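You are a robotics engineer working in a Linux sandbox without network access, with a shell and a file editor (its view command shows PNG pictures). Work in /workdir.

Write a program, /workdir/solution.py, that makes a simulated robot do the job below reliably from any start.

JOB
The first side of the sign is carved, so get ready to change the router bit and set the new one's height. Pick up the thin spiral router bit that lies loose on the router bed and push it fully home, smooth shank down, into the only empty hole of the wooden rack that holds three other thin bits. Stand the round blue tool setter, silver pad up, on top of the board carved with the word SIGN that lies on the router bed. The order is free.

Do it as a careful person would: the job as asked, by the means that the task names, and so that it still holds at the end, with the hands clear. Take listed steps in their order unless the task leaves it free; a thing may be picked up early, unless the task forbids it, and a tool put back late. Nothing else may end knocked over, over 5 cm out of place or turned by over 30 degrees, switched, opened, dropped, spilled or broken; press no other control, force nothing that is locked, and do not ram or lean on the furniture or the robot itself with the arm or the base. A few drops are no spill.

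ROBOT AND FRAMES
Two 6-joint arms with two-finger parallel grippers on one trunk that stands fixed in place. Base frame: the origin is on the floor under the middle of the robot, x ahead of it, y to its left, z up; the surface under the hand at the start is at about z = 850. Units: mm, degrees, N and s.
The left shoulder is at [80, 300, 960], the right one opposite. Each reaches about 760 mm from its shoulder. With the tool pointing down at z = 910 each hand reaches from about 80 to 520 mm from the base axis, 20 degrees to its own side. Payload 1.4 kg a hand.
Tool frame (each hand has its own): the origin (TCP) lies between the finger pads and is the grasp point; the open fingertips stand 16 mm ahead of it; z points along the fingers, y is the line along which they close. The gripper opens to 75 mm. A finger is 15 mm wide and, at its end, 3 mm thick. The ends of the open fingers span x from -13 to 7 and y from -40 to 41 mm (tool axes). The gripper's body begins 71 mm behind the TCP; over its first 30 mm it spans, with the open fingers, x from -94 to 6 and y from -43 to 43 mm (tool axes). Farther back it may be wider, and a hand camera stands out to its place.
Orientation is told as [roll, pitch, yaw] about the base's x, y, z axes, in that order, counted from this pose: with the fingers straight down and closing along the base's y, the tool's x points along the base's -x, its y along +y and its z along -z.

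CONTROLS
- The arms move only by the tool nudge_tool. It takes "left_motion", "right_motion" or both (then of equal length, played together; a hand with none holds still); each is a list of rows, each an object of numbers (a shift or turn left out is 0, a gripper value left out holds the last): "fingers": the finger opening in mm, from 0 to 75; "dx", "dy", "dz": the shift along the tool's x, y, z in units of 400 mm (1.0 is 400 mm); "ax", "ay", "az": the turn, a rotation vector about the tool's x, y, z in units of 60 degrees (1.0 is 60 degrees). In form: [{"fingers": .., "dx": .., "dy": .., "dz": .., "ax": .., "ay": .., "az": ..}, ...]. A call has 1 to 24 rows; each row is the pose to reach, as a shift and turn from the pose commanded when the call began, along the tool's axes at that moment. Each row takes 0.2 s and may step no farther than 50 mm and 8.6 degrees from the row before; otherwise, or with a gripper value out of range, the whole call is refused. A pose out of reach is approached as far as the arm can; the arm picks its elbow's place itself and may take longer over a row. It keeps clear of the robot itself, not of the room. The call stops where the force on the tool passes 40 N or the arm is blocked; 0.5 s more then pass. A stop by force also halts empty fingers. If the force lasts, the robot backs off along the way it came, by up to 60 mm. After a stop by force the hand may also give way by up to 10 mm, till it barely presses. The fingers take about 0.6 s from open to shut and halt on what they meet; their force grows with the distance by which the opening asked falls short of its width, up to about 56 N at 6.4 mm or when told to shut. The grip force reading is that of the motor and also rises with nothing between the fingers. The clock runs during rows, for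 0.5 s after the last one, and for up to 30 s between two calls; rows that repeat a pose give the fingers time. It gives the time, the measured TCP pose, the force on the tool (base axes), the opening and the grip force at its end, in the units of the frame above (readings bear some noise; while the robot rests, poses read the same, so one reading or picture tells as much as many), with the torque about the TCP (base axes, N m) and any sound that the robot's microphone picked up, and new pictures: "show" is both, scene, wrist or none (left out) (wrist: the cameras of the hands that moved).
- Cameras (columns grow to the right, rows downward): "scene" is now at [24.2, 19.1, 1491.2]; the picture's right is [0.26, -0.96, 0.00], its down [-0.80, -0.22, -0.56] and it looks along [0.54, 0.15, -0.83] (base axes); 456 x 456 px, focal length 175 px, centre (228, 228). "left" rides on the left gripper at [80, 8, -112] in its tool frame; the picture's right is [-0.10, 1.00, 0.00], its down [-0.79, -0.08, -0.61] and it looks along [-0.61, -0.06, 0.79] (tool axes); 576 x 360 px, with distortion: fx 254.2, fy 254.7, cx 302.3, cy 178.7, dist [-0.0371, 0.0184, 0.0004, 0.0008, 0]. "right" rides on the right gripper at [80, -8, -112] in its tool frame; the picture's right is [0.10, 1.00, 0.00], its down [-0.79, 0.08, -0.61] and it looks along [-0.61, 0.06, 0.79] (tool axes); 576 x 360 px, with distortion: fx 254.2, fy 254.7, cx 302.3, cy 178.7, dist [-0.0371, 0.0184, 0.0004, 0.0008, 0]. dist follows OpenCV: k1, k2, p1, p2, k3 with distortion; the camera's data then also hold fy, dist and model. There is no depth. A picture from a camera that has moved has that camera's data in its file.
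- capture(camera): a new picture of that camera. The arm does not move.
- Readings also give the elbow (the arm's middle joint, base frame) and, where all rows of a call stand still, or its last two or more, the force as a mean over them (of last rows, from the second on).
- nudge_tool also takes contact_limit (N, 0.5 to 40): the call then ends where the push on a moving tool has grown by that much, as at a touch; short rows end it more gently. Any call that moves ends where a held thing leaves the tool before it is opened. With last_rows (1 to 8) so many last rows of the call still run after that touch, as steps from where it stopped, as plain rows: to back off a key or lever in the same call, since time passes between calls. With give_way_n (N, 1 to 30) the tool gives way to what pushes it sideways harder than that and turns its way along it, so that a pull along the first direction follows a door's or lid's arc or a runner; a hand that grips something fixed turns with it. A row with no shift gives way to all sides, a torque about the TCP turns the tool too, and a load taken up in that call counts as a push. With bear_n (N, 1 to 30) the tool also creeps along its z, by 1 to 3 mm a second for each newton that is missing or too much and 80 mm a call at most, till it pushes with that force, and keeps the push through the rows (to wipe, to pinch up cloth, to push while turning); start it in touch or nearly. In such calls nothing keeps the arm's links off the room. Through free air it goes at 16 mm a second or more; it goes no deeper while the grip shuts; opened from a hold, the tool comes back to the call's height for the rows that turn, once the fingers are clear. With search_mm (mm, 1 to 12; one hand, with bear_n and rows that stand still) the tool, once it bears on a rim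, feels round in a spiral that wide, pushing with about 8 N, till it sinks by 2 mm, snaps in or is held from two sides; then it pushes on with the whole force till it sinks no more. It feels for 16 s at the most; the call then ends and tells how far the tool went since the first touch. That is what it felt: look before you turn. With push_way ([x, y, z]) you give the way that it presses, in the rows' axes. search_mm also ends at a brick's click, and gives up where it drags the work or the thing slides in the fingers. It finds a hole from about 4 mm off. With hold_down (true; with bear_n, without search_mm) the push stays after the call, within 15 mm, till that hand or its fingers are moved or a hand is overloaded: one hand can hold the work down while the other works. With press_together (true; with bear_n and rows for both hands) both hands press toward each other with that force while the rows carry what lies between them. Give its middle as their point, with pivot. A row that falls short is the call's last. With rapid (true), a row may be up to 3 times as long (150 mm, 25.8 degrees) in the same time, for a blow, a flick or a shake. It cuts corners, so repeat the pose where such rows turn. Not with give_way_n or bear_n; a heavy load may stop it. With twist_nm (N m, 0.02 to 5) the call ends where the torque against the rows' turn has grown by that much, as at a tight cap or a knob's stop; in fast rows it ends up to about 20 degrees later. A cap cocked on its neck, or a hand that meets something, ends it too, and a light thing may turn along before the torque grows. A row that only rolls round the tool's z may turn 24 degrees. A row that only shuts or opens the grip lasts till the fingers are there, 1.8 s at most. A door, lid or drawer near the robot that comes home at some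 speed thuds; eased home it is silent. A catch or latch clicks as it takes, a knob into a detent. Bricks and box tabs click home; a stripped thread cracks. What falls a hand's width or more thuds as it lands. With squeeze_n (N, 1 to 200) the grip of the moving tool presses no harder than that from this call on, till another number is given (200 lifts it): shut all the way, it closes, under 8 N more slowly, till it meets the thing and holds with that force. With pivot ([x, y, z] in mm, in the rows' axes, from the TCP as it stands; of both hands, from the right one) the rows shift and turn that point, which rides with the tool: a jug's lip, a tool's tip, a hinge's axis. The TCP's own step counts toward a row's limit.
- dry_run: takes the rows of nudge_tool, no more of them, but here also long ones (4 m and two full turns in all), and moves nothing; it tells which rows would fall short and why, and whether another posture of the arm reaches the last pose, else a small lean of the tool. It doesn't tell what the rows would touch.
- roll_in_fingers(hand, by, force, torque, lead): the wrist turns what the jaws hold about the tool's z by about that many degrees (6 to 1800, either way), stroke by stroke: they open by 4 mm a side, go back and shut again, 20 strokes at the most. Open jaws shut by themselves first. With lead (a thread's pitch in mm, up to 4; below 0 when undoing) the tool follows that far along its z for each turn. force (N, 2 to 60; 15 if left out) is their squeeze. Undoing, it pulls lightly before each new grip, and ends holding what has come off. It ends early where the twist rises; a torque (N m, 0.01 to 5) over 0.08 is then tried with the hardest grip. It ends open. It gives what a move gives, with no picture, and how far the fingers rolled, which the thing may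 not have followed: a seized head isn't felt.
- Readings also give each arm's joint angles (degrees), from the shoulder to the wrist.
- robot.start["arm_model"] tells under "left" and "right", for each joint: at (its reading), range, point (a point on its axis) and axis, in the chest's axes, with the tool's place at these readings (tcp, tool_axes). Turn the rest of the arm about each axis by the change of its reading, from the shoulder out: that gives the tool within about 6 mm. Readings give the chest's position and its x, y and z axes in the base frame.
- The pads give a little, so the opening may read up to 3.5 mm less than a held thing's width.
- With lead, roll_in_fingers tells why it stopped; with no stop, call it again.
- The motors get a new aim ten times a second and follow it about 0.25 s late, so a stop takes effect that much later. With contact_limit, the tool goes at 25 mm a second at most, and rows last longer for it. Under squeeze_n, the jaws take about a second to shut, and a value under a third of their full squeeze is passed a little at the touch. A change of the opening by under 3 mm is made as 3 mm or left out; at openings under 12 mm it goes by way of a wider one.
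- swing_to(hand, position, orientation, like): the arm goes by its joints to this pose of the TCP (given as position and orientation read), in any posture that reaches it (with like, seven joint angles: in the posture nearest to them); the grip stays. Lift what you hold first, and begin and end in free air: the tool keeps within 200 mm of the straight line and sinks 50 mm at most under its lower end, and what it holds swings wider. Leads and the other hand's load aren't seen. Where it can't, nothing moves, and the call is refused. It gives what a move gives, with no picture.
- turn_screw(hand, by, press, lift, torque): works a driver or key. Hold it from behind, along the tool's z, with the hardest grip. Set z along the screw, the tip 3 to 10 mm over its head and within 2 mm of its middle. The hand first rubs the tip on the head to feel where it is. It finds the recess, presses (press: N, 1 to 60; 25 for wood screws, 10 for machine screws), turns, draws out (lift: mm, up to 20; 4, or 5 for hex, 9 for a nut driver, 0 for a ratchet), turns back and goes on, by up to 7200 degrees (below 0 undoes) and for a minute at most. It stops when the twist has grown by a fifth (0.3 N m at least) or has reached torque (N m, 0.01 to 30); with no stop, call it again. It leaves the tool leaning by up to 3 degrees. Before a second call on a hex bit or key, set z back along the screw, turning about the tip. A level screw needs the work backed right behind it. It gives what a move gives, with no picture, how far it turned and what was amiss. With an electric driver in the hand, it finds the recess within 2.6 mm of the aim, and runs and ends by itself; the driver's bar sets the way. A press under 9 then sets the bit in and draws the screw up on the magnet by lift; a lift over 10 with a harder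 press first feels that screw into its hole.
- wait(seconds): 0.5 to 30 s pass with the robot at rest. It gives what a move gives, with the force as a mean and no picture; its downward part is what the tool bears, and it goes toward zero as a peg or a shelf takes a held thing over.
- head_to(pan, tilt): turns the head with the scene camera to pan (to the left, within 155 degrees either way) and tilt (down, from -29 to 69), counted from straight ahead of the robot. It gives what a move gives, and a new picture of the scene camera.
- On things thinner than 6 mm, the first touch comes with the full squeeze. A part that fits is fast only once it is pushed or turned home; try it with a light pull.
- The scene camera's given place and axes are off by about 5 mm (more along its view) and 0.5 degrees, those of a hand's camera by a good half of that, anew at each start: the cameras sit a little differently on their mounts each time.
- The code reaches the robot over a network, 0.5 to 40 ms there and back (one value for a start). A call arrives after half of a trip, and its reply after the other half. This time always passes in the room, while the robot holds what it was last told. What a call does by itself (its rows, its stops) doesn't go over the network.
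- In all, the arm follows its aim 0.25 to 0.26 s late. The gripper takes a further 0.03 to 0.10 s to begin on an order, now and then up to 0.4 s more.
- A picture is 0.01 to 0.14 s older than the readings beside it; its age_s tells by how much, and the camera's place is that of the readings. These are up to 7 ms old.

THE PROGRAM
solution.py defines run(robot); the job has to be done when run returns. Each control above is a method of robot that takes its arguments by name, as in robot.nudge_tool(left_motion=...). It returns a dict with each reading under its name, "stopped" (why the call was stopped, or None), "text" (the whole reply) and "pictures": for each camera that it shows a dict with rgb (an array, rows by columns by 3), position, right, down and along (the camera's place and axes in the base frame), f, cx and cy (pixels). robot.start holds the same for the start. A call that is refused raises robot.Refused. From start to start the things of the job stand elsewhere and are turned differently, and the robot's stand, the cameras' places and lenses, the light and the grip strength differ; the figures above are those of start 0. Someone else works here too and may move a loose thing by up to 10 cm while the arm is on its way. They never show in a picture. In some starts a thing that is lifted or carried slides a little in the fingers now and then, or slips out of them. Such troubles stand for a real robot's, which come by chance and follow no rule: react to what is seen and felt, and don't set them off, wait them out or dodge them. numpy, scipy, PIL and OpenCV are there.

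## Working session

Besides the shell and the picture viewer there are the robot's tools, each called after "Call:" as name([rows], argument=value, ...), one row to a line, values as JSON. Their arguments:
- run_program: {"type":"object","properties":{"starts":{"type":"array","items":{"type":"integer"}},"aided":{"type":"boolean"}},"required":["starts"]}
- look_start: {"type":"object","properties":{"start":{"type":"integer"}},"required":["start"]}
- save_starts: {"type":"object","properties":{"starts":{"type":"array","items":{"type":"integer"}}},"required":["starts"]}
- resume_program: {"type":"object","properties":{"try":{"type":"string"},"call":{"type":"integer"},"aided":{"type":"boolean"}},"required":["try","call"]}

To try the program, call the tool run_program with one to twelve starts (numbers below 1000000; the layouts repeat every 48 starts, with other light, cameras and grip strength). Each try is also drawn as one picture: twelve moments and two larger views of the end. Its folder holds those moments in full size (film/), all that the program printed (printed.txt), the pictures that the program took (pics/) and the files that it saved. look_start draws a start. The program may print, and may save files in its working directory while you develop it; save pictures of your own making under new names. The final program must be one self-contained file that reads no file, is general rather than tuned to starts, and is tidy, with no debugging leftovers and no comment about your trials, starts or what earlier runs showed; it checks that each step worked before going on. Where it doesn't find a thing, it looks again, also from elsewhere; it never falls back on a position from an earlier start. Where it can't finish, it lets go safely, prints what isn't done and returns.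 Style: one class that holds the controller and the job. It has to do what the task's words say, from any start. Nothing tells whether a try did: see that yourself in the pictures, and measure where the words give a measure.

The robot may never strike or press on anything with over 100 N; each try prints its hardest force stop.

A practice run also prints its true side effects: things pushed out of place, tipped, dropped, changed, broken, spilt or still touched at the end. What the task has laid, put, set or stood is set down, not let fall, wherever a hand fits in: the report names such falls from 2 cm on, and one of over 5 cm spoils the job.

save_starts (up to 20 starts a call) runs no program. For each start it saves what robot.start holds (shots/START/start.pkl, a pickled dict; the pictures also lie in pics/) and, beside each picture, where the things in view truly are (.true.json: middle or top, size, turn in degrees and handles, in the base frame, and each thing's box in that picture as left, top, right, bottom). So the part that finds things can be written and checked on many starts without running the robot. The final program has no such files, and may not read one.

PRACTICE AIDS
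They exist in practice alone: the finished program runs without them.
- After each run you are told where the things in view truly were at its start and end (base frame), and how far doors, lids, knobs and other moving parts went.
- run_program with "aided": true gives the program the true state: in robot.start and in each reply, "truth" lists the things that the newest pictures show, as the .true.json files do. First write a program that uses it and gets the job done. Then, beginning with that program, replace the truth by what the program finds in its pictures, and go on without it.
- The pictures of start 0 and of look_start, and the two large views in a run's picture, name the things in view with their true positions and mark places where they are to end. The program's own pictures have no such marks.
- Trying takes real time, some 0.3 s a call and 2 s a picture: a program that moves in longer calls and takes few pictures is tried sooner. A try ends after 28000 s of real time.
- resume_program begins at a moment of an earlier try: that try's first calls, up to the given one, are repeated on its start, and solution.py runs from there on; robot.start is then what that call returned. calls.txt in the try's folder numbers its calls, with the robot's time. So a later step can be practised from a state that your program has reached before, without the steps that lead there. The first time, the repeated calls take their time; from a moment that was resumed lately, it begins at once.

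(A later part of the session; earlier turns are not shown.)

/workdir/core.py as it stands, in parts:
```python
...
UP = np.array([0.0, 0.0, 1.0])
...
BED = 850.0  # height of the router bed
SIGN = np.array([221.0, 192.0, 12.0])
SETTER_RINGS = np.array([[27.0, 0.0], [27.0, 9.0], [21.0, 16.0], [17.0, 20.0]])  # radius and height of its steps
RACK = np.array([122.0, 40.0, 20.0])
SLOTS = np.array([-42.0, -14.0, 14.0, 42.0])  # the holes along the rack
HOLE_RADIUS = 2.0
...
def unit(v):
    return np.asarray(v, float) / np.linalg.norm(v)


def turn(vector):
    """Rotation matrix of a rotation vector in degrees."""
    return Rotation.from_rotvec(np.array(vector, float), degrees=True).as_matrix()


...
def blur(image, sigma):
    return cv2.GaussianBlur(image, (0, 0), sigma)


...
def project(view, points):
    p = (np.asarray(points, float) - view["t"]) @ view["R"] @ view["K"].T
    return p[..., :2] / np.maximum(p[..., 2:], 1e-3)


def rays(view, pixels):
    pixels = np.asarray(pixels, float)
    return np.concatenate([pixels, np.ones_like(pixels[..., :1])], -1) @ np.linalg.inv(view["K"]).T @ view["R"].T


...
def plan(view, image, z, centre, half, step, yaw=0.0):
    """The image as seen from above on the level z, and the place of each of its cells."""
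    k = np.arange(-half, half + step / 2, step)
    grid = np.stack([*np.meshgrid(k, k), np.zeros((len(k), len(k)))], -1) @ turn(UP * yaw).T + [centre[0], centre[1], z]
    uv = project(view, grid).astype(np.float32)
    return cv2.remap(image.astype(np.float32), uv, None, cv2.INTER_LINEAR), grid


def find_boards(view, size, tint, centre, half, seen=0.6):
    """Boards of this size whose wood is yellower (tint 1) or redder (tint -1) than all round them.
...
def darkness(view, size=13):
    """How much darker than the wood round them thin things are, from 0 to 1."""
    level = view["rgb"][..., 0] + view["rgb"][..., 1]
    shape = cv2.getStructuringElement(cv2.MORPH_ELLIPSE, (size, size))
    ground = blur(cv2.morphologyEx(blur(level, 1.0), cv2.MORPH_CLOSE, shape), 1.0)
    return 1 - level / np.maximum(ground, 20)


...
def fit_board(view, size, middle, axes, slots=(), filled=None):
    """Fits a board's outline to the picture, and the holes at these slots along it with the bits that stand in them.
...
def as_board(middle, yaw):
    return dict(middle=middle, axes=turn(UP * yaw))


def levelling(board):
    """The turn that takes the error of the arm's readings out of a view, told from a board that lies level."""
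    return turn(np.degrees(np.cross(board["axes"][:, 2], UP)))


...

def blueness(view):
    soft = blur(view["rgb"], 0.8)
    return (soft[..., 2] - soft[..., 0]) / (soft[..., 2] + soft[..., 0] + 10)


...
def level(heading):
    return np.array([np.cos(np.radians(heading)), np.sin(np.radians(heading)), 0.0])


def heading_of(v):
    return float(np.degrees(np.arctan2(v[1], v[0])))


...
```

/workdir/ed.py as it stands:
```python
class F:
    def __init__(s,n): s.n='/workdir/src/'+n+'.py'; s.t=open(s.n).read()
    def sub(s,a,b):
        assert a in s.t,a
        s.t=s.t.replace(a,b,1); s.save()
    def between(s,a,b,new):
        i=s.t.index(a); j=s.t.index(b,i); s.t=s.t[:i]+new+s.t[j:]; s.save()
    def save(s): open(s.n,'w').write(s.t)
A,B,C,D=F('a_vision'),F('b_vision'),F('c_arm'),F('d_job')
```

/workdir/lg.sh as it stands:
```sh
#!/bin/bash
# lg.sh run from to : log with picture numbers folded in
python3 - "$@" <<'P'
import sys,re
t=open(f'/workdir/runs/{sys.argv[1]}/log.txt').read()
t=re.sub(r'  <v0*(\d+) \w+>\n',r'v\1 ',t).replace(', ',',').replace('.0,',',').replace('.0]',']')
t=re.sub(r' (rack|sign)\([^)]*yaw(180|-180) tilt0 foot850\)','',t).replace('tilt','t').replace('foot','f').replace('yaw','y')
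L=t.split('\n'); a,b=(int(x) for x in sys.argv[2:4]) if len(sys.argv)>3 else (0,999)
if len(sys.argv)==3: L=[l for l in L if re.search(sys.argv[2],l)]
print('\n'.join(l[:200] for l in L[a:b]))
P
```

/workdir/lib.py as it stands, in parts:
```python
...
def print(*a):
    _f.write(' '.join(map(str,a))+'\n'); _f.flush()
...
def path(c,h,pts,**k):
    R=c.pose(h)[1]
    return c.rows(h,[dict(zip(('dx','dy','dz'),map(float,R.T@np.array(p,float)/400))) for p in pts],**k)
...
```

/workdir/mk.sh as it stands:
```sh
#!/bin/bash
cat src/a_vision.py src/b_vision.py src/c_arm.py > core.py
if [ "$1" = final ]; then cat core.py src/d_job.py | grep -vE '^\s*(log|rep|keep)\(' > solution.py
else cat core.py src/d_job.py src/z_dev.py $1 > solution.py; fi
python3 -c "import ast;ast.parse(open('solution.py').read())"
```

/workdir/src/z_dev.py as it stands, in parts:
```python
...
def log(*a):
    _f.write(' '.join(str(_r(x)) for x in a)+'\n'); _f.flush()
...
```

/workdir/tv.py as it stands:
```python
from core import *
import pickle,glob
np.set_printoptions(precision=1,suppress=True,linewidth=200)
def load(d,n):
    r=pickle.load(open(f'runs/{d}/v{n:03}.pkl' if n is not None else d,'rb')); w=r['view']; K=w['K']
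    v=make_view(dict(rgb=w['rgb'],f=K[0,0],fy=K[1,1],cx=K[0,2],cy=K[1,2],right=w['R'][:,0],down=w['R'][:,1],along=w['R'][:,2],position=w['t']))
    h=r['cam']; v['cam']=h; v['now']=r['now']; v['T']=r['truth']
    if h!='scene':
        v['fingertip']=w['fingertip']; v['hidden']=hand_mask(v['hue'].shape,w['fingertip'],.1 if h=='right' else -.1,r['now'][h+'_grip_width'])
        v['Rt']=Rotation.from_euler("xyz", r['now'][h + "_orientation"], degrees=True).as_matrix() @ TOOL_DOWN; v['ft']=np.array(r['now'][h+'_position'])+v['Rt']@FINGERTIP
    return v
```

View /workdir/v/a.png

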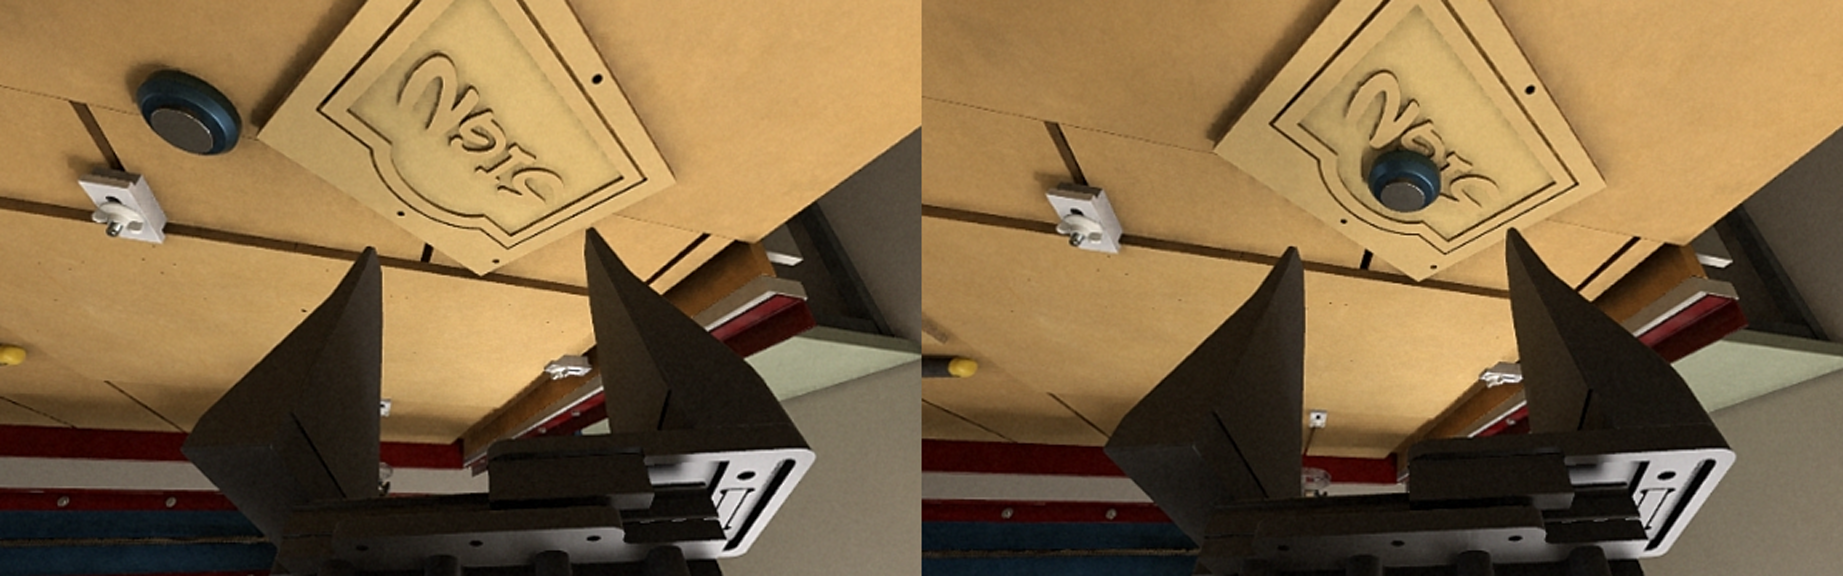

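```bash
cd /workdir; ./mk.sh; cat > sg.py <<'P'
from tv import *
from core import *
import re,sys
def signview(run):
    t=open(f'runs/{run}/log.txt').read()
    m=re.search(r'<v0*(\d+) \w+>\nsign seen \[\[(.*?)\].* from \[(.*?)\]',t)
    v=load(run,int(m[1])); e=np.array(eval(m[3]))
    signs=[as_board(mid,yaw+q) for _,mid,yaw in find_boards(v,SIGN,1,e,140,seen=0.35)[:1] for q in (0,90)]
    for _ in range(2): signs=list(filter(None,(fit_board(v,SIGN,s['middle'],s['axes']) for s in signs)))
    s=max(signs,key=lambda s:s['tint'])
    yaw=float(re.search(r'sign\(\S+?, ?\S+?, ?\S+? yaw(\S+) ',t)[1])
    if s['axes'][:,0]@level(yaw)<0: s['axes']=s['axes']@turn(UP*180)
    return v,s
def top(v,s,img,step=0.5):
    g=np.stack([*np.meshgrid(np.arange(-115,115.1,step),np.arange(100,-100.1,-step)),],-1)
    p=s['middle']+g@s['axes'][:,:2].T
    return cv2.remap(img.astype(np.float32),project(v,p).astype(np.float32),None,cv2.INTER_CUBIC)
if __name__=='__main__':
    ims=[]
    for run in sys.argv[1:]:
        v,s=signview(run); a=top(v,s,v['rgb']).clip(0,255).astype(np.uint8).copy()
        cv2.circle(a,(230,200),54,(255,0,0),1); cv2.drawMarker(a,(230,200),(255,0,0))
        ims.append(a)
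    cv2.imwrite('v/a.png',np.vstack([np.hstack(ims[i:i+3]) for i in range(0,len(ims),3)])[:,:,::-1])
P
python3 sg.py 047_start48 047_start49 047_start50 047_start51 047_start52 047_start55
```

```text
(no output)
```

View /workdir/v/a.png

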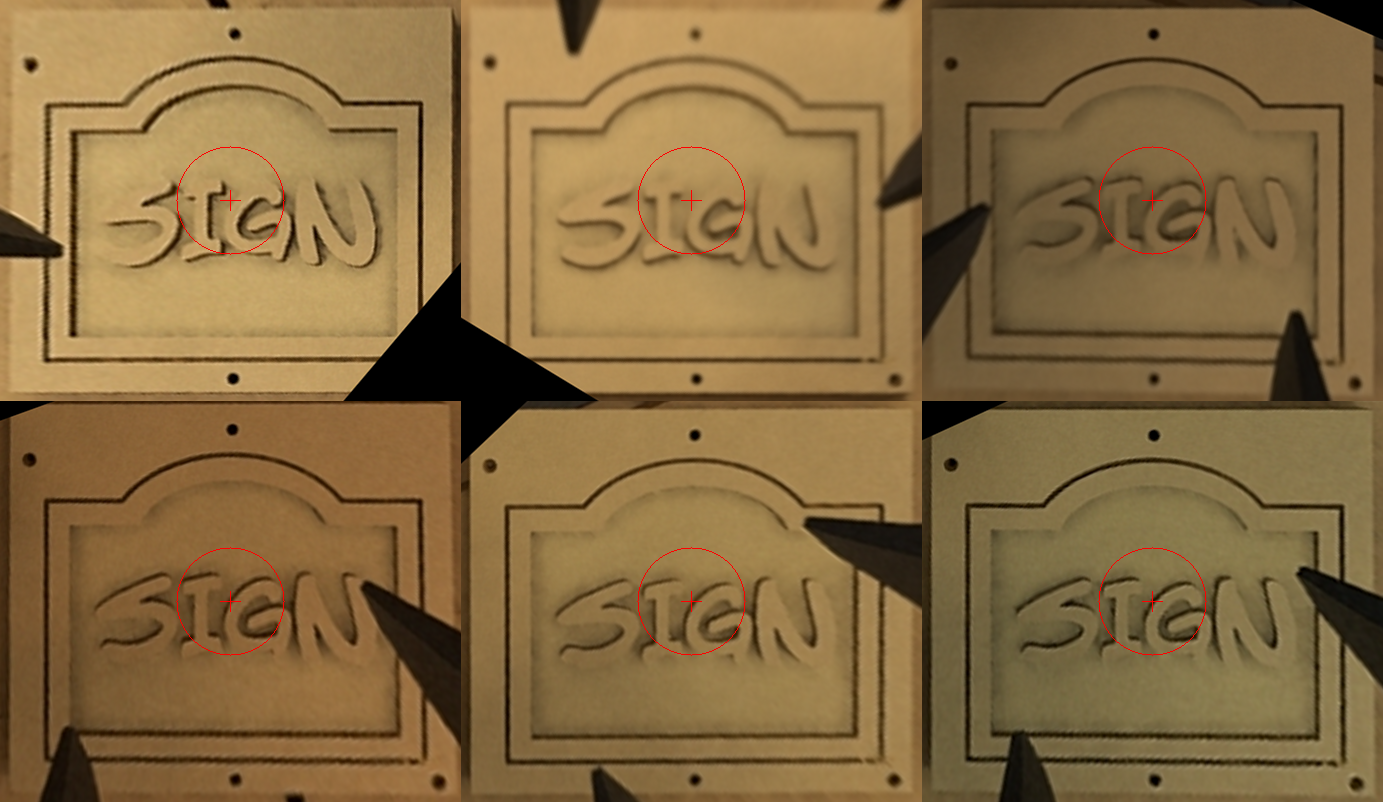

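```bash
cd /workdir; python3 - <<'P'
import sys; sys.path.insert(0,'/workdir')
from ed import *
A.sub('SIGN = np.array([221.0, 192.0, 12.0])\n','''SIGN = np.array([221.0, 192.0, 12.0])
WORD = np.array([0.0, -11.0, 0.0])  # the middle of the sign's raised letters, in its axes as it is read
GROOVES = ((-79.0, np.r_[-88:89]), (48.0, np.r_[-90:-58, 58:90]))  # the straight parts of its frame: y, and all x
''')
B.sub('def blueness(view):','''def as_read(view, sign):
    """The sign's axes the way round that it is read, told from the groove of its frame."""
    dark = darkness(view) * ~view["hidden"]

    def groove(axes, y, x):
        lines = sign["middle"] + np.stack(np.meshgrid(x, y + np.arange(-4, 4.1)), -1) @ axes[:, :2].T
        return cv2.remap(dark, project(view, lines).astype(np.float32), None, cv2.INTER_LINEAR).clip(0, 0.25).mean(1).max()

    return max((sign["axes"], sign["axes"] @ turn(UP * 180)), key=lambda axes: sum(groove(axes, *line) for line in GROOVES))


def blueness(view):''')
P
./mk.sh; cat > sg2.py <<'P'
from sg import *
import glob
for d in sorted(glob.glob('runs/0*_start*')):
    run=d[5:]
    if int(run[:3])<30: continue
    try: v,s=signview(run)
    except Exception as e: continue
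    dark=darkness(v)*~v['hidden']
    def groove(axes,y,x):
        lines = s["middle"] + np.stack(np.meshgrid(x, y + np.arange(-4, 4.1)), -1) @ axes[:, :2].T
        return cv2.remap(dark, project(v, lines).astype(np.float32), None, cv2.INTER_LINEAR).clip(0, 0.25).mean(1).max()
    print(run[4:],np.round([groove(a,*l) for a in (s['axes'],s['axes']@turn(UP*180)) for l in GROOVES],2),as_read(v,s)[:,0]@s['axes'][:,0]>0,end=' | ')
P
python3 sg2.py
```

```text
start10 [0.2 0.2 0.  0. ] True | start11 [0.2 0.1 0.  0. ] True | start12 [0.2 0.  0.2 0. ] False | start13 [0.2 0.2 0.  0. ] True | start14 [0.2 0.2 0.  0. ] True | start17 [0.2 0.  0.1 0. ] True | start43 [0.2 0.2 0.  0. ] True | start6 [0.2 0.2 0.  0. ] True | start19 [0.2 0.2 0.  0. ] True | start23 [0.2 0.2 0.  0. ] True | start24 [0.2 0.  0.2 0. ] True | start25 [0.1 0.  0.2 0.1] False | start26 [0.2 0.2 0.  0. ] True | start27 [0.2 0.2 0.  0. ] True | start10 [0.2 0.2 0.  0.1] True | start25 [0.2 0.1 0.  0. ] True | start27 [0.2 0.2 0.  0. ] True | start28 [0.2 0.2 0.  0. ] True | start30 [0.2 0.1 0.  0.1] True | start31 [0.2 0.2 0.  0. ] True | start32 [0.2 0.2 0.  0. ] True | start33 [0.2 0.2 0.  0. ] True | start36 [0.2 0.2 0.  0. ] True | start37 [0.1 0.1 0.  0. ] True | start38 [0.2 0.2 0.  0. ] True | start39 [0.2 0.2 0.  0. ] True | start40 [0.2 0.2 0.  0. ] True | start41 [0.2 0.  0.2 0. ] False | start19 [0.2 0.2 0.  0. ] True | start34 [0.2 0.2 0.  0.1] True | start42 [0.2 0.2 0.  0. ] True | start44 [0.2 0.2 0.  0.1] True | start45 [0.2 0.2 0.  0. ] True | start5 [0.2 0.2 0.  0. ] True | start48 [0.2 0.2 0.  0. ] True | start49 [0.2 0.2 0.  0. ] True | start50 [0.2 0.2 0.  0. ] True | start51 [0.2 0.2 0.  0.1] True | start52 [0.2 0.2 0.  0. ] True | start54 [0.2 0.2 0.  0. ] True | start55 [0.2 0.2 0.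  0.1] True | start56 [0.2 0.2 0.  0. ] True | 
```

```bash
cd /workdir; python3 sg.py 030_start12 030_start17 038_start24 038_start25 040_start41 040_start37; for r in 030_start12 030_start17 038_start24 038_start25 040_start41; do ./lg.sh $r 'sign seen' | cut -c1-120; done
```

```text
v2 sign seen [[508.7,322.7,890.4],0.056,[-0.05,1.52]] from [565.1,321.6,862]
v3 sign seen [[558.6,328.9,858.5],0.062,[0.26,1.67]] from [508.6,325.3,890.6]
v4 sign seen [[560.4,326.9,857.8],0.055,[0.3,1.44]] from [559.3,333.6,859.3]
v9 sign seen [[509.8,323,890.1],0.055,[0.32,1.48]] from [565.1,321.6,862]
v10 sign seen [[559.2,328,857.9],0.061,[0.26,1.51]] from [510.4,325.7,890.3]
v11 sign seen [[560.1,326.8,858.2],0.054,[0.32,1.81]] from [560,332.3,858.7]
v16 sign seen [[560.1,325.9,858.9],0.054,[0.29,1.93]] from [560.9,330.9,858.6]
v2 sign seen [[676.8,335.4,864.7],0.062,[1.21,-0.5]] from [679.8,354.2,862]
v6 sign seen [[679.3,335.6,864.7],0.065,[1.06,-0.63]] from [679.2,334.3,866.8]
v2 sign seen [[444.3,413.8,858.7],0.048,[2.98,0.7]] from [465.5,421.1,862]
v10 sign seen [[444.7,412.5,857.4],0.049,[2.43,0.77]] from [451.3,415.4,860.6]
v2 sign seen [[416.1,440.7,815.4],0.029,[-15.85,2.78]] from [413.1,436.7,862]
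v3 sign seen [[393.5,426.3,853.9],0.035,[1.57,1.84]] from [365.3,449.6,810.2]
v4 sign seen [[355.8,365.9,912.3],0.02,[-3.92,0.36]] from [395.9,429.1,855.3]
v6 sign seen [[415.2,439.9,817.9],0.03,[-14.02,2.18]] from [413.1,436.7,862]
v7 sign seen [[391.8,426.3,856.6],0.037,[1.81,1.57]] from [370.5,446.8,813]
v8 sign seen [[390.9,424.5,856.8],0.039,[1.78,1.07]] from [394.4,428.6,858.2]
v12 sign seen [[393.5,428.2,842.3],0.029,[-18.78,6.85]] from [395.1,427.1,858.3]
v13 sign seen [[391,423.9,855.8],0.042,[1.63,1.78]] from [342.5,446.9,841.9]
v14 sign seen [[390,424.2,856.9],0.04,[1.79,0.68]] from [394.5,427.6,858]
v2 sign seen [[467,453.8,854.9],0.062,[3.49,1.95]] from [468.2,472.4,862]
v6 sign seen [[468.9,454.9,853.2],0.06,[3.39,1.99]] from [468.2,472.4,862]
v9 sign seen [[465.5,453.9,854.6],0.063,[2.53,1.18]] from [468.2,472.4,862]
v13 sign seen [[469.1,454.6,852.8],0.058,[3.46,1.94]] from [468.2,472.4,862]
v16 sign seen [[468.8,455.2,853.2],0.06,[3.59,1.56]] from [468.2,472.4,862]
v21 sign seen [[468.5,455.5,853.4],0.059,[3.64,1.52]] from [477.5,459,858.3]
```

View /workdir/v/a.png

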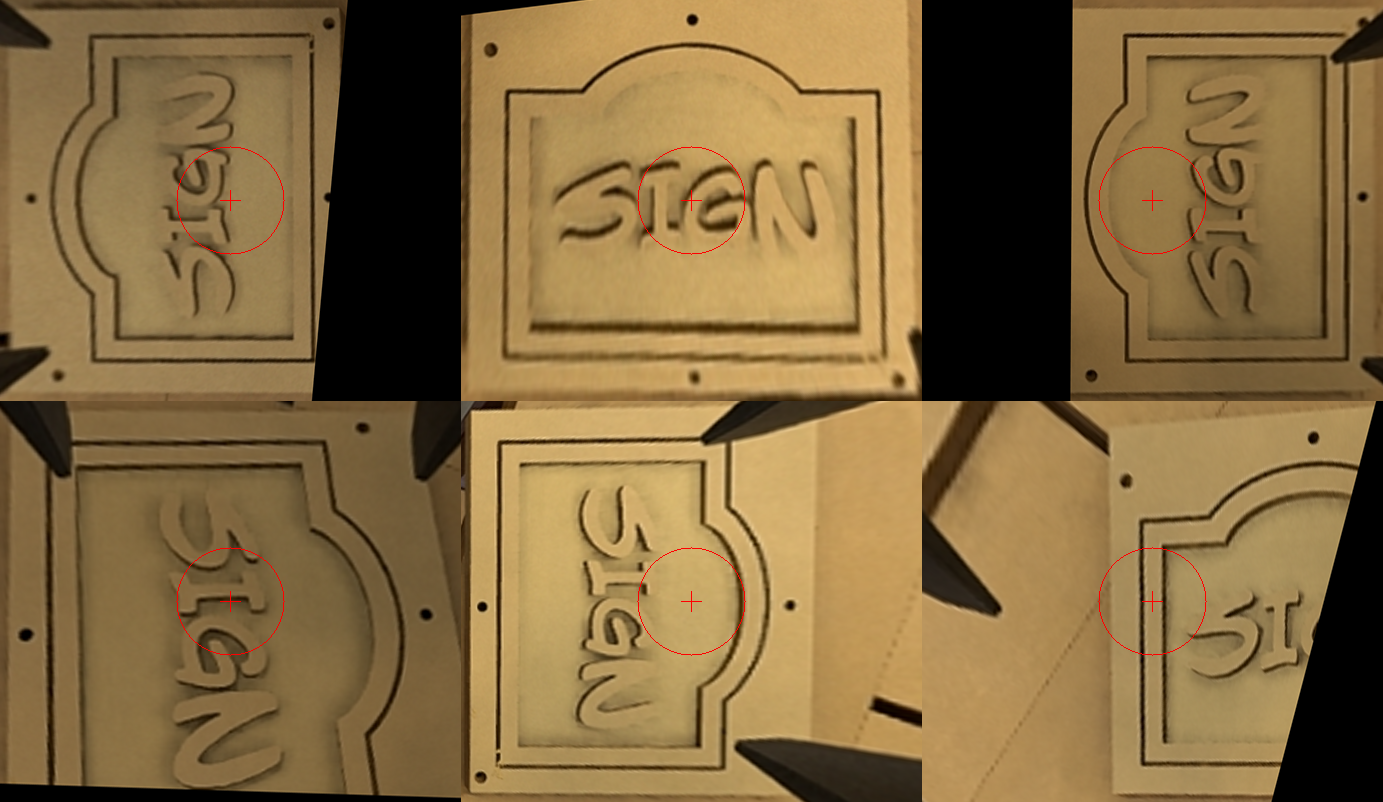

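```bash
cd /workdir; cat tv.py; grep -n -A12 'def see_sign' runs/040_start41/solution.py; grep -n -B1 -A1 'sign seen' runs/040_start41/log.txt | head -8; grep -n -B1 -A1 'sign seen' runs/040_start37/log.txt | head -12; cat src/z_dev.py
```

```text
from core import *
import pickle,glob
np.set_printoptions(precision=1,suppress=True,linewidth=200)
def load(d,n):
    r=pickle.load(open(f'runs/{d}/v{n:03}.pkl' if n is not None else d,'rb')); w=r['view']; K=w['K']
    v=make_view(dict(rgb=w['rgb'],f=K[0,0],fy=K[1,1],cx=K[0,2],cy=K[1,2],right=w['R'][:,0],down=w['R'][:,1],along=w['R'][:,2],position=w['t']))
    h=r['cam']; v['cam']=h; v['now']=r['now']; v['T']=r['truth']
    if h!='scene':
        v['fingertip']=w['fingertip']; v['hidden']=hand_mask(v['hue'].shape,w['fingertip'],.1 if h=='right' else -.1,r['now'][h+'_grip_width'])
        v['Rt']=Rotation.from_euler("xyz", r['now'][h + "_orientation"], degrees=True).as_matrix() @ TOOL_DOWN; v['ft']=np.array(r['now'][h+'_position'])+v['Rt']@FINGERTIP
    return v
733:    def see_sign(self):
734-        """Takes the sign's pose from a view of the left hand; gives that view and the turn that levels it."""
735-        for _ in range(3):
736-            expected = self.sign["middle"]
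737-            view = self.look_at("left", expected - 55 * level(self.facing("left", expected)), 135, height=BED + 55)
738-            signs = [as_board(middle, yaw + quarter) for _, middle, yaw in find_boards(view, SIGN, 1, expected, 140, seen=0.35)[:1] for quarter in (0, 90)]
739-            for _ in range(2):
740-                signs = list(filter(None, (fit_board(view, SIGN, sign["middle"], sign["axes"]) for sign in signs)))
741-            sign = max(signs, key=lambda sign: sign["tint"], default=None)
742-            log("sign seen", sign and (sign["middle"], sign["tint"], np.degrees(sign["axes"][:2, 2])), "from", expected)
743-            if sign is None or sign["tint"] < 0.02:
744-                break
745-            self.sign = dict(sign, middle=self.point("left") + levelling(sign) @ (sign["middle"] - self.point("left")))
4-  <v002 left>
5:sign seen [[467.0, 453.8, 854.9], 0.062, [3.49, 1.95]] from [468.2, 472.4, 862.0]
6-range 0.953 145.71
--
16-  <v006 left>
17:sign seen [[468.9, 454.9, 853.2], 0.06, [3.39, 1.99]] from [468.2, 472.4, 862.0]
18-range 0.983 146.077
--
4-  <v002 left>
5:sign seen [[559.3, 408.5, 873.8], 0.025, [-0.81, -7.34]] from [557.8, 526.4, 862.0]
6-range 0.985 144.958
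7-  <v003 left>
8:sign seen [[510.1, 366.9, 856.4], 0.053, [1.62, -0.46]] from [557.7, 394.0, 883.4]
9-range 0.893 144.638
10-  <v004 left>
11:sign seen [[511.2, 362.6, 856.0], 0.056, [0.88, -0.49]] from [514.6, 365.6, 857.7]
12-range 0.978 144.749
--
24-  <v008 left>
25:sign seen [[503.0, 364.8, 855.0], 0.054, [1.42, -1.17]] from [550.2, 527.7, 862.0]


import pickle, builtins
_f=open('log.txt','w'); _n=[0]
np.set_printoptions(precision=1,suppress=True,linewidth=220,legacy='1.25')
def _r(a):
    if isinstance(a,float): return round(float(a),3)
    if isinstance(a,(list,tuple)): return [_r(x) for x in a]
    if isinstance(a,np.ndarray): return np.round(a,2 if np.abs(a).max(initial=0)<30 else 1).tolist()
    return a
def log(*a):
    _f.write(' '.join(str(_r(x)) for x in a)+'\n'); _f.flush()
_T={}
def _truth(o):
    for t in o.get('truth') or []: _T[t['name']]=t
def rep(c,tag,h='right'):
    o=c.now; _truth(o); s=''
    for n in (('spiral router bit','bit rack') if h=='right' else ('tool setter','carved sign')):
        t=_T.get(n)
        if t: s+=f" {n.split()[-1]}({','.join(str(int(x)) for x in t['centre'])} yaw{t['yaw']:.0f} tilt{t['tilt']} foot{t['foot_top_z'][0]:.0f})"
    log(f" [{o['time']:.0f}s]",tag,'ft',c.point(h),o[h+'_orientation'],'w',o[h+'_grip_width'],s)
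def keep(c,cam,view):
    _n[0]+=1; _truth(c.now)
    v={k:(x.astype(np.uint8) if k=='rgb' else x) for k,x in view.items() if k not in('hue','wood','hidden')}
    pickle.dump(dict(view=v,cam=cam,truth=dict(_T),now={k:x for k,x in c.now.items() if k not in('pictures','truth','arm_model')}),open(f'v{_n[0]:03}.pkl','wb'))
    log(f'  <v{_n[0]:03} {cam}>')
```

```bash
cd /workdir; python3 - <<'P'
import sys; sys.path.insert(0,'/workdir')
from ed import *
A.between('WORD = np.array(','SETTER_RINGS','''FRAME = np.array([[93.5, 59.0], [93.5, -68.5], [-93.5, -68.5], [-93.5, 59.0]]  # the groove round the sign's raised word,
                 + [[75 * np.sin(a), 7 + 75 * np.cos(a)] for a in np.linspace(-0.8, 0.8, 9)])  # from that word's middle
''')
B.between('def as_read(','def blueness(','''def fit_sign(view, dark, middle, axes):
    """Fits the sign's frame to the dark lines near it: the sign's pose, and the share of the frame that fits."""
    sides = list(zip(FRAME, np.roll(FRAME, -1, 0)))
    points = np.concatenate([np.linspace(a, b, int(np.linalg.norm(b - a) / 4) + 2)[1:-1] for a, b in sides])
    out = np.concatenate([[unit(b - a)[::-1] * [-1, 1]] * int(np.linalg.norm(b - a) / 4) for a, b in sides])
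    pose = lambda x: dict(middle=middle + x[:3], axes=turn(x[3:]) @ axes)
    place = lambda x, flat: middle + x[:3] + flat @ pose(x)["axes"][:, :2].T
    x = np.zeros(6)
    for span in (9, 7, 5, 4, 3):
        steps = np.arange(-span, span + 0.1, 0.25)
        uv = project(view, place(x, points[:, None] + out[:, None] * steps[:, None]))
        cuts = cv2.remap(dark, uv.astype(np.float32), None, cv2.INTER_LINEAR)
        clear = cuts.max(1) > 0.1
        if clear.sum() < 30:
            return None, 0.0
        sights = rays(view, uv[np.arange(len(uv)), cuts.argmax(1)])

        def misfit(x):
            R = pose(x)["axes"]
            eye, d = (view["t"] - middle - x[:3]) @ R, sights @ R
            off = ((eye[:2] - d[:, :2] * eye[2] / d[:, 2:] - points) * out).sum(1)
            return np.r_[off[clear], x[2:5] / [10.0, 2.0, 2.0]]

        x = least_squares(misfit, x, loss="cauchy", f_scale=span / 4).x
    return pose(x), float((np.abs(misfit(x)[:-3]) < 1.2).sum() / len(points))


def find_sign(view, near, least_fit=0.5):
    """The pose of the sign near this place, with its middle in that of the word, or None."""
    dark = blur(darkness(view), 0.7) * ~view["hidden"]
    top, grid = plan(view, dark, BED + SIGN[2], near, 280, 2.0)
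    top = blur(cv2.dilate(top.clip(0.05, 0.2) - 0.05, np.ones((3, 3))), 1.5)
    top -= blur(top, 6.0)
    guesses = []
    for yaw in range(0, 360, 3):
        frame = np.round(FRAME @ turn(UP * yaw)[:2, :2].T / 2 + 60).astype(np.int32)
        score = cv2.filter2D(top, -1, cv2.polylines(np.zeros((121, 121), np.float32), [frame], True, 1.0), borderType=cv2.BORDER_CONSTANT)
        guesses.append((score.max(), yaw, grid.reshape(-1, 3)[score.argmax()]))
    fits = [fit_sign(view, dark, middle, turn(UP * yaw)) for _, yaw, middle in sorted(guesses, key=lambda g: -g[0])[:6]]
    sign, fit = max(fits, key=lambda found: found[1])
    log("frame fit", fit)
    return sign if fit > least_fit else None


''')
P
sed -n '/^SIGN/,/^SETTER_RINGS/p' src/a_vision.py; grep -n -B3 -A2 'def blueness' src/b_vision.py; ./mk.sh; cat > sg3.py <<'P'
from tv import *
import core,re,time,sys
fit=[0]
def lg(*a): fit[0]=a[1]
core.log=lg
res=[]
for d in sorted(glob.glob('runs/0*_start*')):
    run=d[5:]
    if int(run[:3])<30: continue
    try: t=open(d+'/log.txt').read()
    except: continue
    ms=list(re.finditer(r'<v0*(\d+) \w+>\nsign seen .* from \[(.*?)\]',t))
    for m in ms[:1]+ms[1:][-1:]:
        v=load(run,int(m[1])); e=np.array(eval(m[2])); T=v['T'].get('carved sign')
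        t0=time.process_time(); s=find_sign(v,e,0.0); dt=time.process_time()-t0
        if s is None or T is None: print(run,m[1],'none'); continue
        mid=v['ft']+levelling(s)@(s['middle']-v['ft'])
        true=np.array(T['centre'])+turn(UP*T['yaw'])@[2,-11,6]
        res.append((run,int(m[1]),fit[0],*(mid-true),(heading_of(s['axes'][:,0])-T['yaw']+180)%360-180,*np.degrees(s['axes'][:2,2]),dt))
pickle.dump(res,open('sg3.pkl','wb'))
a=np.array([r[2:] for r in res]); np.set_printoptions(precision=2)
print(len(a)); print(np.percentile(a,[0,5,50,95,100],axis=0))
for r in res:
    if r[2]<0.7 or np.hypot(*r[3:5])>15 or abs(r[6])>8: print(r[:2],np.array(r[2:]))
P
python3 sg3.py
```

```text
SIGN = np.array([221.0, 192.0, 12.0])
FRAME = np.array([[93.5, 59.0], [93.5, -68.5], [-93.5, -68.5], [-93.5, 59.0]]  # the groove round the sign's raised word,
                 + [[75 * np.sin(a), 7 + 75 * np.cos(a)] for a in np.linspace(-0.8, 0.8, 9)])  # from that word's middle
SETTER_RINGS = np.array([[27.0, 0.0], [27.0, 9.0], [21.0, 16.0], [17.0, 20.0]])  # radius and height of its steps
94-    return sign if fit > least_fit else None
95-
96-
97:def blueness(view):
98-    soft = blur(view["rgb"], 0.8)
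99-    return (soft[..., 2] - soft[..., 0]) / (soft[..., 2] + soft[..., 0] + 10)
84
[[  0.38 -46.05 -52.65 -19.29 -40.17  -3.01  -5.71   0.51]
 [  0.6  -20.63 -22.13  -6.98  -4.31  -2.26  -2.48   0.54]
 [  0.85   2.01  -0.25  -0.68  -0.37   0.36   0.16   0.6 ]
 [  0.97  20.14   6.29   8.73   5.73   5.03   2.95   0.68]
 [  0.99 281.77 199.31  34.36 178.74   8.54   9.96   0.94]]
('030_start14', 2) [ 0.69 12.18  2.23  8.41 -1.98  3.08 -0.88  0.6 ]
('030_start14', 7) [ 0.68 15.33  1.72  5.73 -1.89  2.76 -1.25  0.69]
('030_start43', 2) [  0.38  85.58 -20.97  10.36  57.05   4.38  -0.05   0.67]
('030_start43', 6) [  0.43  89.71   6.34  -6.47 -40.17  -1.28   5.46   0.68]
('030_start6', 2) [ 0.79 23.39 -7.86  7.39  2.63  5.34 -2.13  0.57]
('038_start23', 2) [ 0.75 15.56 -2.78  7.43 -0.55  3.52  1.14  0.68]
('038_start24', 10) [  0.64   5.75 -20.14   9.34  -0.55   5.44   1.76   0.61]
('038_start25', 2) [ 0.67  1.38 -2.94 -6.14 -1.85  2.2   0.61  0.67]
('038_start27', 2) [ 0.68  1.98 -2.17 -1.73 -1.86 -0.03  0.4   0.59]
('039_start25', 6) [  0.58  -0.37 -52.65  -4.03 178.74   1.31  -1.48   0.71]
('039_start31', 2) [  0.61 -23.76  -6.07  -3.86  -1.22   0.16   2.49   0.62]
('039_start31', 7) [  0.7  -10.77 -22.33  -4.59  -0.41   0.71   0.28   0.57]
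('040_start36', 2) [  0.75 -21.15 -22.84   1.02  -1.76   0.43  -1.74   0.62]
('040_start36', 7) [  0.83 -21.28  -1.9   -4.89  -2.18  -0.58  -0.28   0.66]
('040_start37', 2) [  0.43 281.77 199.31  34.36  58.43   8.54  -5.71   0.64]
('040_start41', 2) [  0.81 -22.21 -16.84  -3.76  -2.2    0.51   0.65   0.65]
('040_start41', 21) [  0.72 -14.68 -30.2    0.28  -2.01   1.83   0.51   0.67]
('043_start19', 2) [  0.6  -46.05   5.92  13.58  91.98  -1.3    9.96   0.65]
('043_start34', 2) [  0.75  -9.37 -18.61   5.57   1.85   3.06   1.87   0.61]
('043_start34', 7) [  0.71 -10.83 -18.55   4.74   2.44   3.08   1.89   0.63]
('043_start44', 2) [  0.73   8.53 -19.42  -0.67  -1.89   4.15  -0.96   0.88]
('043_start44', 7) [  0.7  -17.67 -26.7    1.08  -1.45   1.77  -1.94   0.56]
('043_start5', 2) [  0.81  16.91   9.59 -19.29   0.54  -2.35   1.47   0.61]
('043_start5', 8) [  0.81  13.56   9.9  -14.34   0.58  -2.87   1.64   0.57]
('047_start49', 2) [  0.76 -13.73 -16.83  -1.58   1.41   1.01  -0.76   0.62]
('047_start49', 7) [  0.76 -13.11 -15.67  -0.33   0.72   1.58  -0.93   0.57]
('047_start50', 10) [ 0.7  20.49  4.74  7.01  1.41  4.6   1.8   0.61]
('047_start51', 2) [ 0.72 16.99  1.73  8.01 -0.1   2.29 -2.54  0.61]
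('047_start51', 9) [ 0.73 18.19  3.58  8.69  0.13  2.35 -2.55  0.68]
('047_start56', 2) [  0.77  -4.9  -19.02   6.97  -0.12   5.11  -0.37   0.6 ]
('047_start56', 7) [  0.81  -1.09 -18.2    5.57  -0.33   5.24  -0.2    0.57]
```

```bash
cd /workdir; cat > sg4.py <<'P'
from tv import *
import core,re,time,sys
core.log=lambda *a: print(a)
ims=[]
for a in sys.argv[1:]:
    run,n=a.split(':'); t=open(f'runs/{run}/log.txt').read()
    m=re.search(r'<v0*'+n+r' \w+>\nsign seen .* from \[(.*?)\]',t)
    v=load(run,int(n)); s=find_sign(v,np.array(eval(m[1])),0.0); im=v['rgb'].astype(np.uint8).copy()
    if s:
        p=np.concatenate([np.linspace(a,b,int(np.linalg.norm(b-a)/6)+1) for a,b in zip(FRAME,np.roll(FRAME,-1,0))])
        for u in project(v,s['middle']+p@s['axes'][:,:2].T): cv2.circle(im,tuple(np.round(u).astype(int)),1,(255,0,0),-1)
    ims.append(im)
cv2.imwrite('v/a.png',np.vstack([np.hstack(ims[i:i+3]) for i in range(0,len(ims),3)])[:,:,::-1])
P
python3 sg4.py 030_start43:2 039_start25:6 040_start37:2 043_start19:2 040_start41:21 040_start36:2 039_start31:2 043_start44:7 047_start49:2
```

```text
('frame fit', 0.38)
('frame fit', 0.58)
('frame fit', 0.4266666666666667)
('frame fit', 0.6)
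('frame fit', 0.72)
('frame fit', 0.7533333333333333)
('frame fit', 0.6066666666666667)
('frame fit', 0.7)
('frame fit', 0.76)
```

View /workdir/v/a.png

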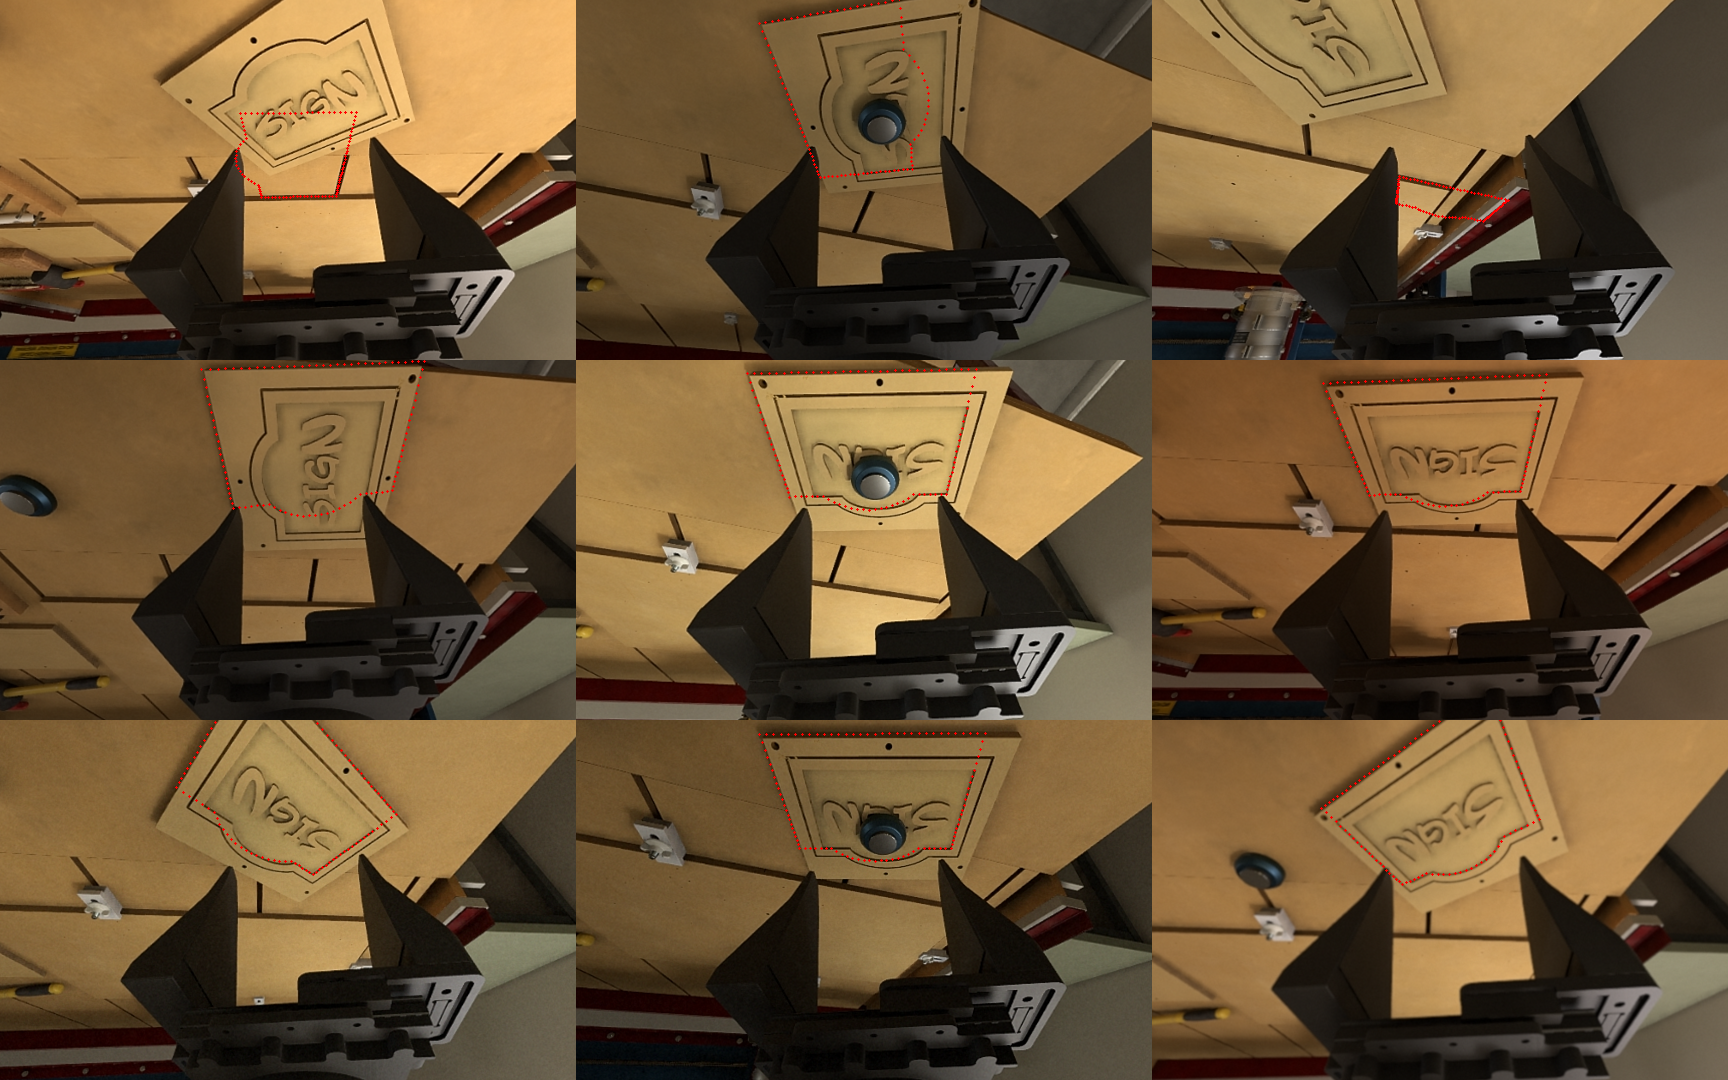

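```bash
cd /workdir; python3 - <<'P'
import sys; sys.path.insert(0,'/workdir')
from ed import *
A.between('FRAME = np.array(','SETTER_RINGS','''WORD = np.array([2.0, -11.0, 0.0])  # the middle of the sign's raised letters, in its axes as it is read
FRAME = np.array([[95.5, 48.0], [95.5, -79.5], [-91.5, -79.5], [-91.5, 48.0]]  # the groove round them, with its arch
                 + [[2 + 75 * np.sin(a), 75 * np.cos(a) - 4] for a in np.linspace(-0.8, 0.8, 9)])
''')
B.between('def fit_sign(','def blueness(','''def frame_share(view, sign):
    """How much of the groove of the sign's frame shows where this pose puts it."""
    dark, cuts = darkness(view) * ~view["hidden"], []
    for a, b in zip(FRAME, np.roll(FRAME, -1, 0)):
        across = np.outer(np.arange(-3, 3.1, 0.5), unit(b - a)[::-1] * [-1, 1])
        cuts += [point + across for point in np.linspace(a, b, round(np.linalg.norm(b - a) / 2), endpoint=False)]
    uv = project(view, sign["middle"] + np.array(cuts) @ sign["axes"][:, :2].T)
    return float((cv2.remap(dark, uv.astype(np.float32), None, cv2.INTER_LINEAR).max(1) > 0.12).mean())


def find_sign(view, near):
    """The pose of the yellow board near this place that is most like the sign, and how much of its frame shows; or None."""
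    found = find_boards(view, SIGN, 1, near, 140, seen=0.35)[:1]
    signs = [as_board(middle, yaw + quarter) for _, middle, yaw in found for quarter in (0, 90)]
    for _ in range(2):
        signs = list(filter(None, (fit_board(view, SIGN, sign["middle"], sign["axes"]) for sign in signs)))
    signs = [dict(sign, axes=sign["axes"] @ turn(UP * half)) for sign in signs if sign["tint"] > 0.02 for half in (0, 180)]
    signs = [dict(sign, frame=frame_share(view, sign)) for sign in signs]
    log("frames", [sign["frame"] for sign in signs])
    return max(signs, key=lambda sign: sign["frame"], default=None)


''')
P
./mk.sh; cat > sg3.py <<'P'
from tv import *
import core,re,time,sys
fit=[0]
def lg(*a): fit[0]=sorted(a[1]+[0,0])[::-1]
core.log=lg
res=[]
for d in sorted(glob.glob('runs/0*_start*')):
    run=d[5:]
    if int(run[:3])<30: continue
    try: t=open(d+'/log.txt').read()
    except: continue
    ms=list(re.finditer(r'<v0*(\d+) \w+>\nsign seen .* from \[(.*?)\]',t))
    for m in ms[:1]+ms[1:][-1:]:
        v=load(run,int(m[1])); e=np.array(eval(m[2])); T=v['T'].get('carved sign')
        t0=time.process_time(); s=find_sign(v,e); dt=time.process_time()-t0
        if s is None or T is None: print(run,m[1],'none'); continue
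        mid=v['ft']+levelling(s)@(s['middle']-v['ft'])
        true=np.array(T['centre'])+turn(UP*T['yaw'])@[0,0,6]
        res.append((run,int(m[1]),*fit[0][:2],*(mid-true),(heading_of(s['axes'][:,0])-T['yaw']+180)%360-180,*np.degrees(s['axes'][:2,2]),dt))
a=np.array([r[2:] for r in res]); np.set_printoptions(precision=2)
print(len(a)); print(np.percentile(a,[0,5,50,95,100],axis=0))
for r in res:
    if r[2]<0.75 or np.hypot(*r[4:6])>15 or abs(r[7])>8: print(r[:2],np.array(r[2:]))
P
OMP_NUM_THREADS=1 python3 sg3.py
```

```text
84
[[  0.2    0.18 -30.37 -34.78 -51.21 -98.43 -15.49  -7.38   0.57]
 [  0.67   0.31  -1.97  -8.72  -7.78  -4.37  -3.63  -1.96   1.03]
 [  0.92   0.45   2.84  -0.58  -1.56  -0.6    0.35   0.45   1.44]
 [  1.     0.54  10.15   7.79   3.98   2.22   3.62   2.49   1.75]
 [  1.     0.58  43.99  30.07  55.39   5.51   9.19   5.55   2.  ]]
('030_start17', 2) [ 0.71  0.55 10.2  -9.49  4.99 -2.04  1.23 -0.45  1.78]
('030_start17', 6) [ 0.65  0.54 12.43 -9.74  4.45 -1.81  1.06 -0.64  1.76]
('030_start6', 6) [ 0.86  0.21 29.28 -6.74 -1.33  0.99  4.48 -0.97  1.53]
('038_start25', 2) [  0.45   0.45 -30.37  17.   -51.21 -98.43 -15.49   2.5    1.03]
('038_start27', 2) [ 0.71  0.47 -0.79 -3.17 -2.3  -2.07 -0.53  0.41  1.19]
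('039_start25', 2) [  0.34   0.19 -18.92 -34.78  55.39   0.01   9.19   2.44   1.39]
('040_start36', 7) [ 0.67  0.33  9.89 -6.1  -1.37 -1.46  3.11 -1.73  1.69]
('040_start37', 2) [ 0.2   0.18 43.99 30.07 21.91 -0.74 -0.66 -7.38  1.66]
('043_start44', 7) [ 0.68  0.48 10.83 -7.49 -0.19 -1.32  4.87 -1.79  1.75]
```

```bash
cd /workdir; python3 - <<'P'
import re,glob,numpy as np
for d in sorted(glob.glob('runs/0*_start*')):
    try: t=open(d+'/log.txt').read()
    except: continue
    m=re.search(r'signs (\[.*?\]) spots',t); n=re.search(r'sign\((\S+?), ?(\S+?), ?(\S+?) yaw(\S+) ',t)
    if not m or not n: continue
    s=eval(m[1])
    e=np.hypot(s[0][1][0]-float(n[1]),s[0][1][1]-float(n[2])) if s else -1
    if e>35 or e<0: print(d,s,n[0])
from tv import *
v=load('040_start37',1)
a=v['rgb'].astype(np.uint8); h=np.clip((v['hue']-np.median(v['hue'][v['wood']]))*1500+128,0,255)*v['wood']
cv2.imwrite('v/a.png',cv2.resize(np.hstack([a[:,:,::-1],np.dstack([h]*3).astype(np.uint8)]),None,fx=1.7,fy=1.7))
P
```

```text
runs/040_start37 [[0.018, [557.8, 526.4, 862.0], 80.0], [0.015, [465.2, 183.5, 862.0], 90.0]] sign(514,364,856 yaw-143 
```

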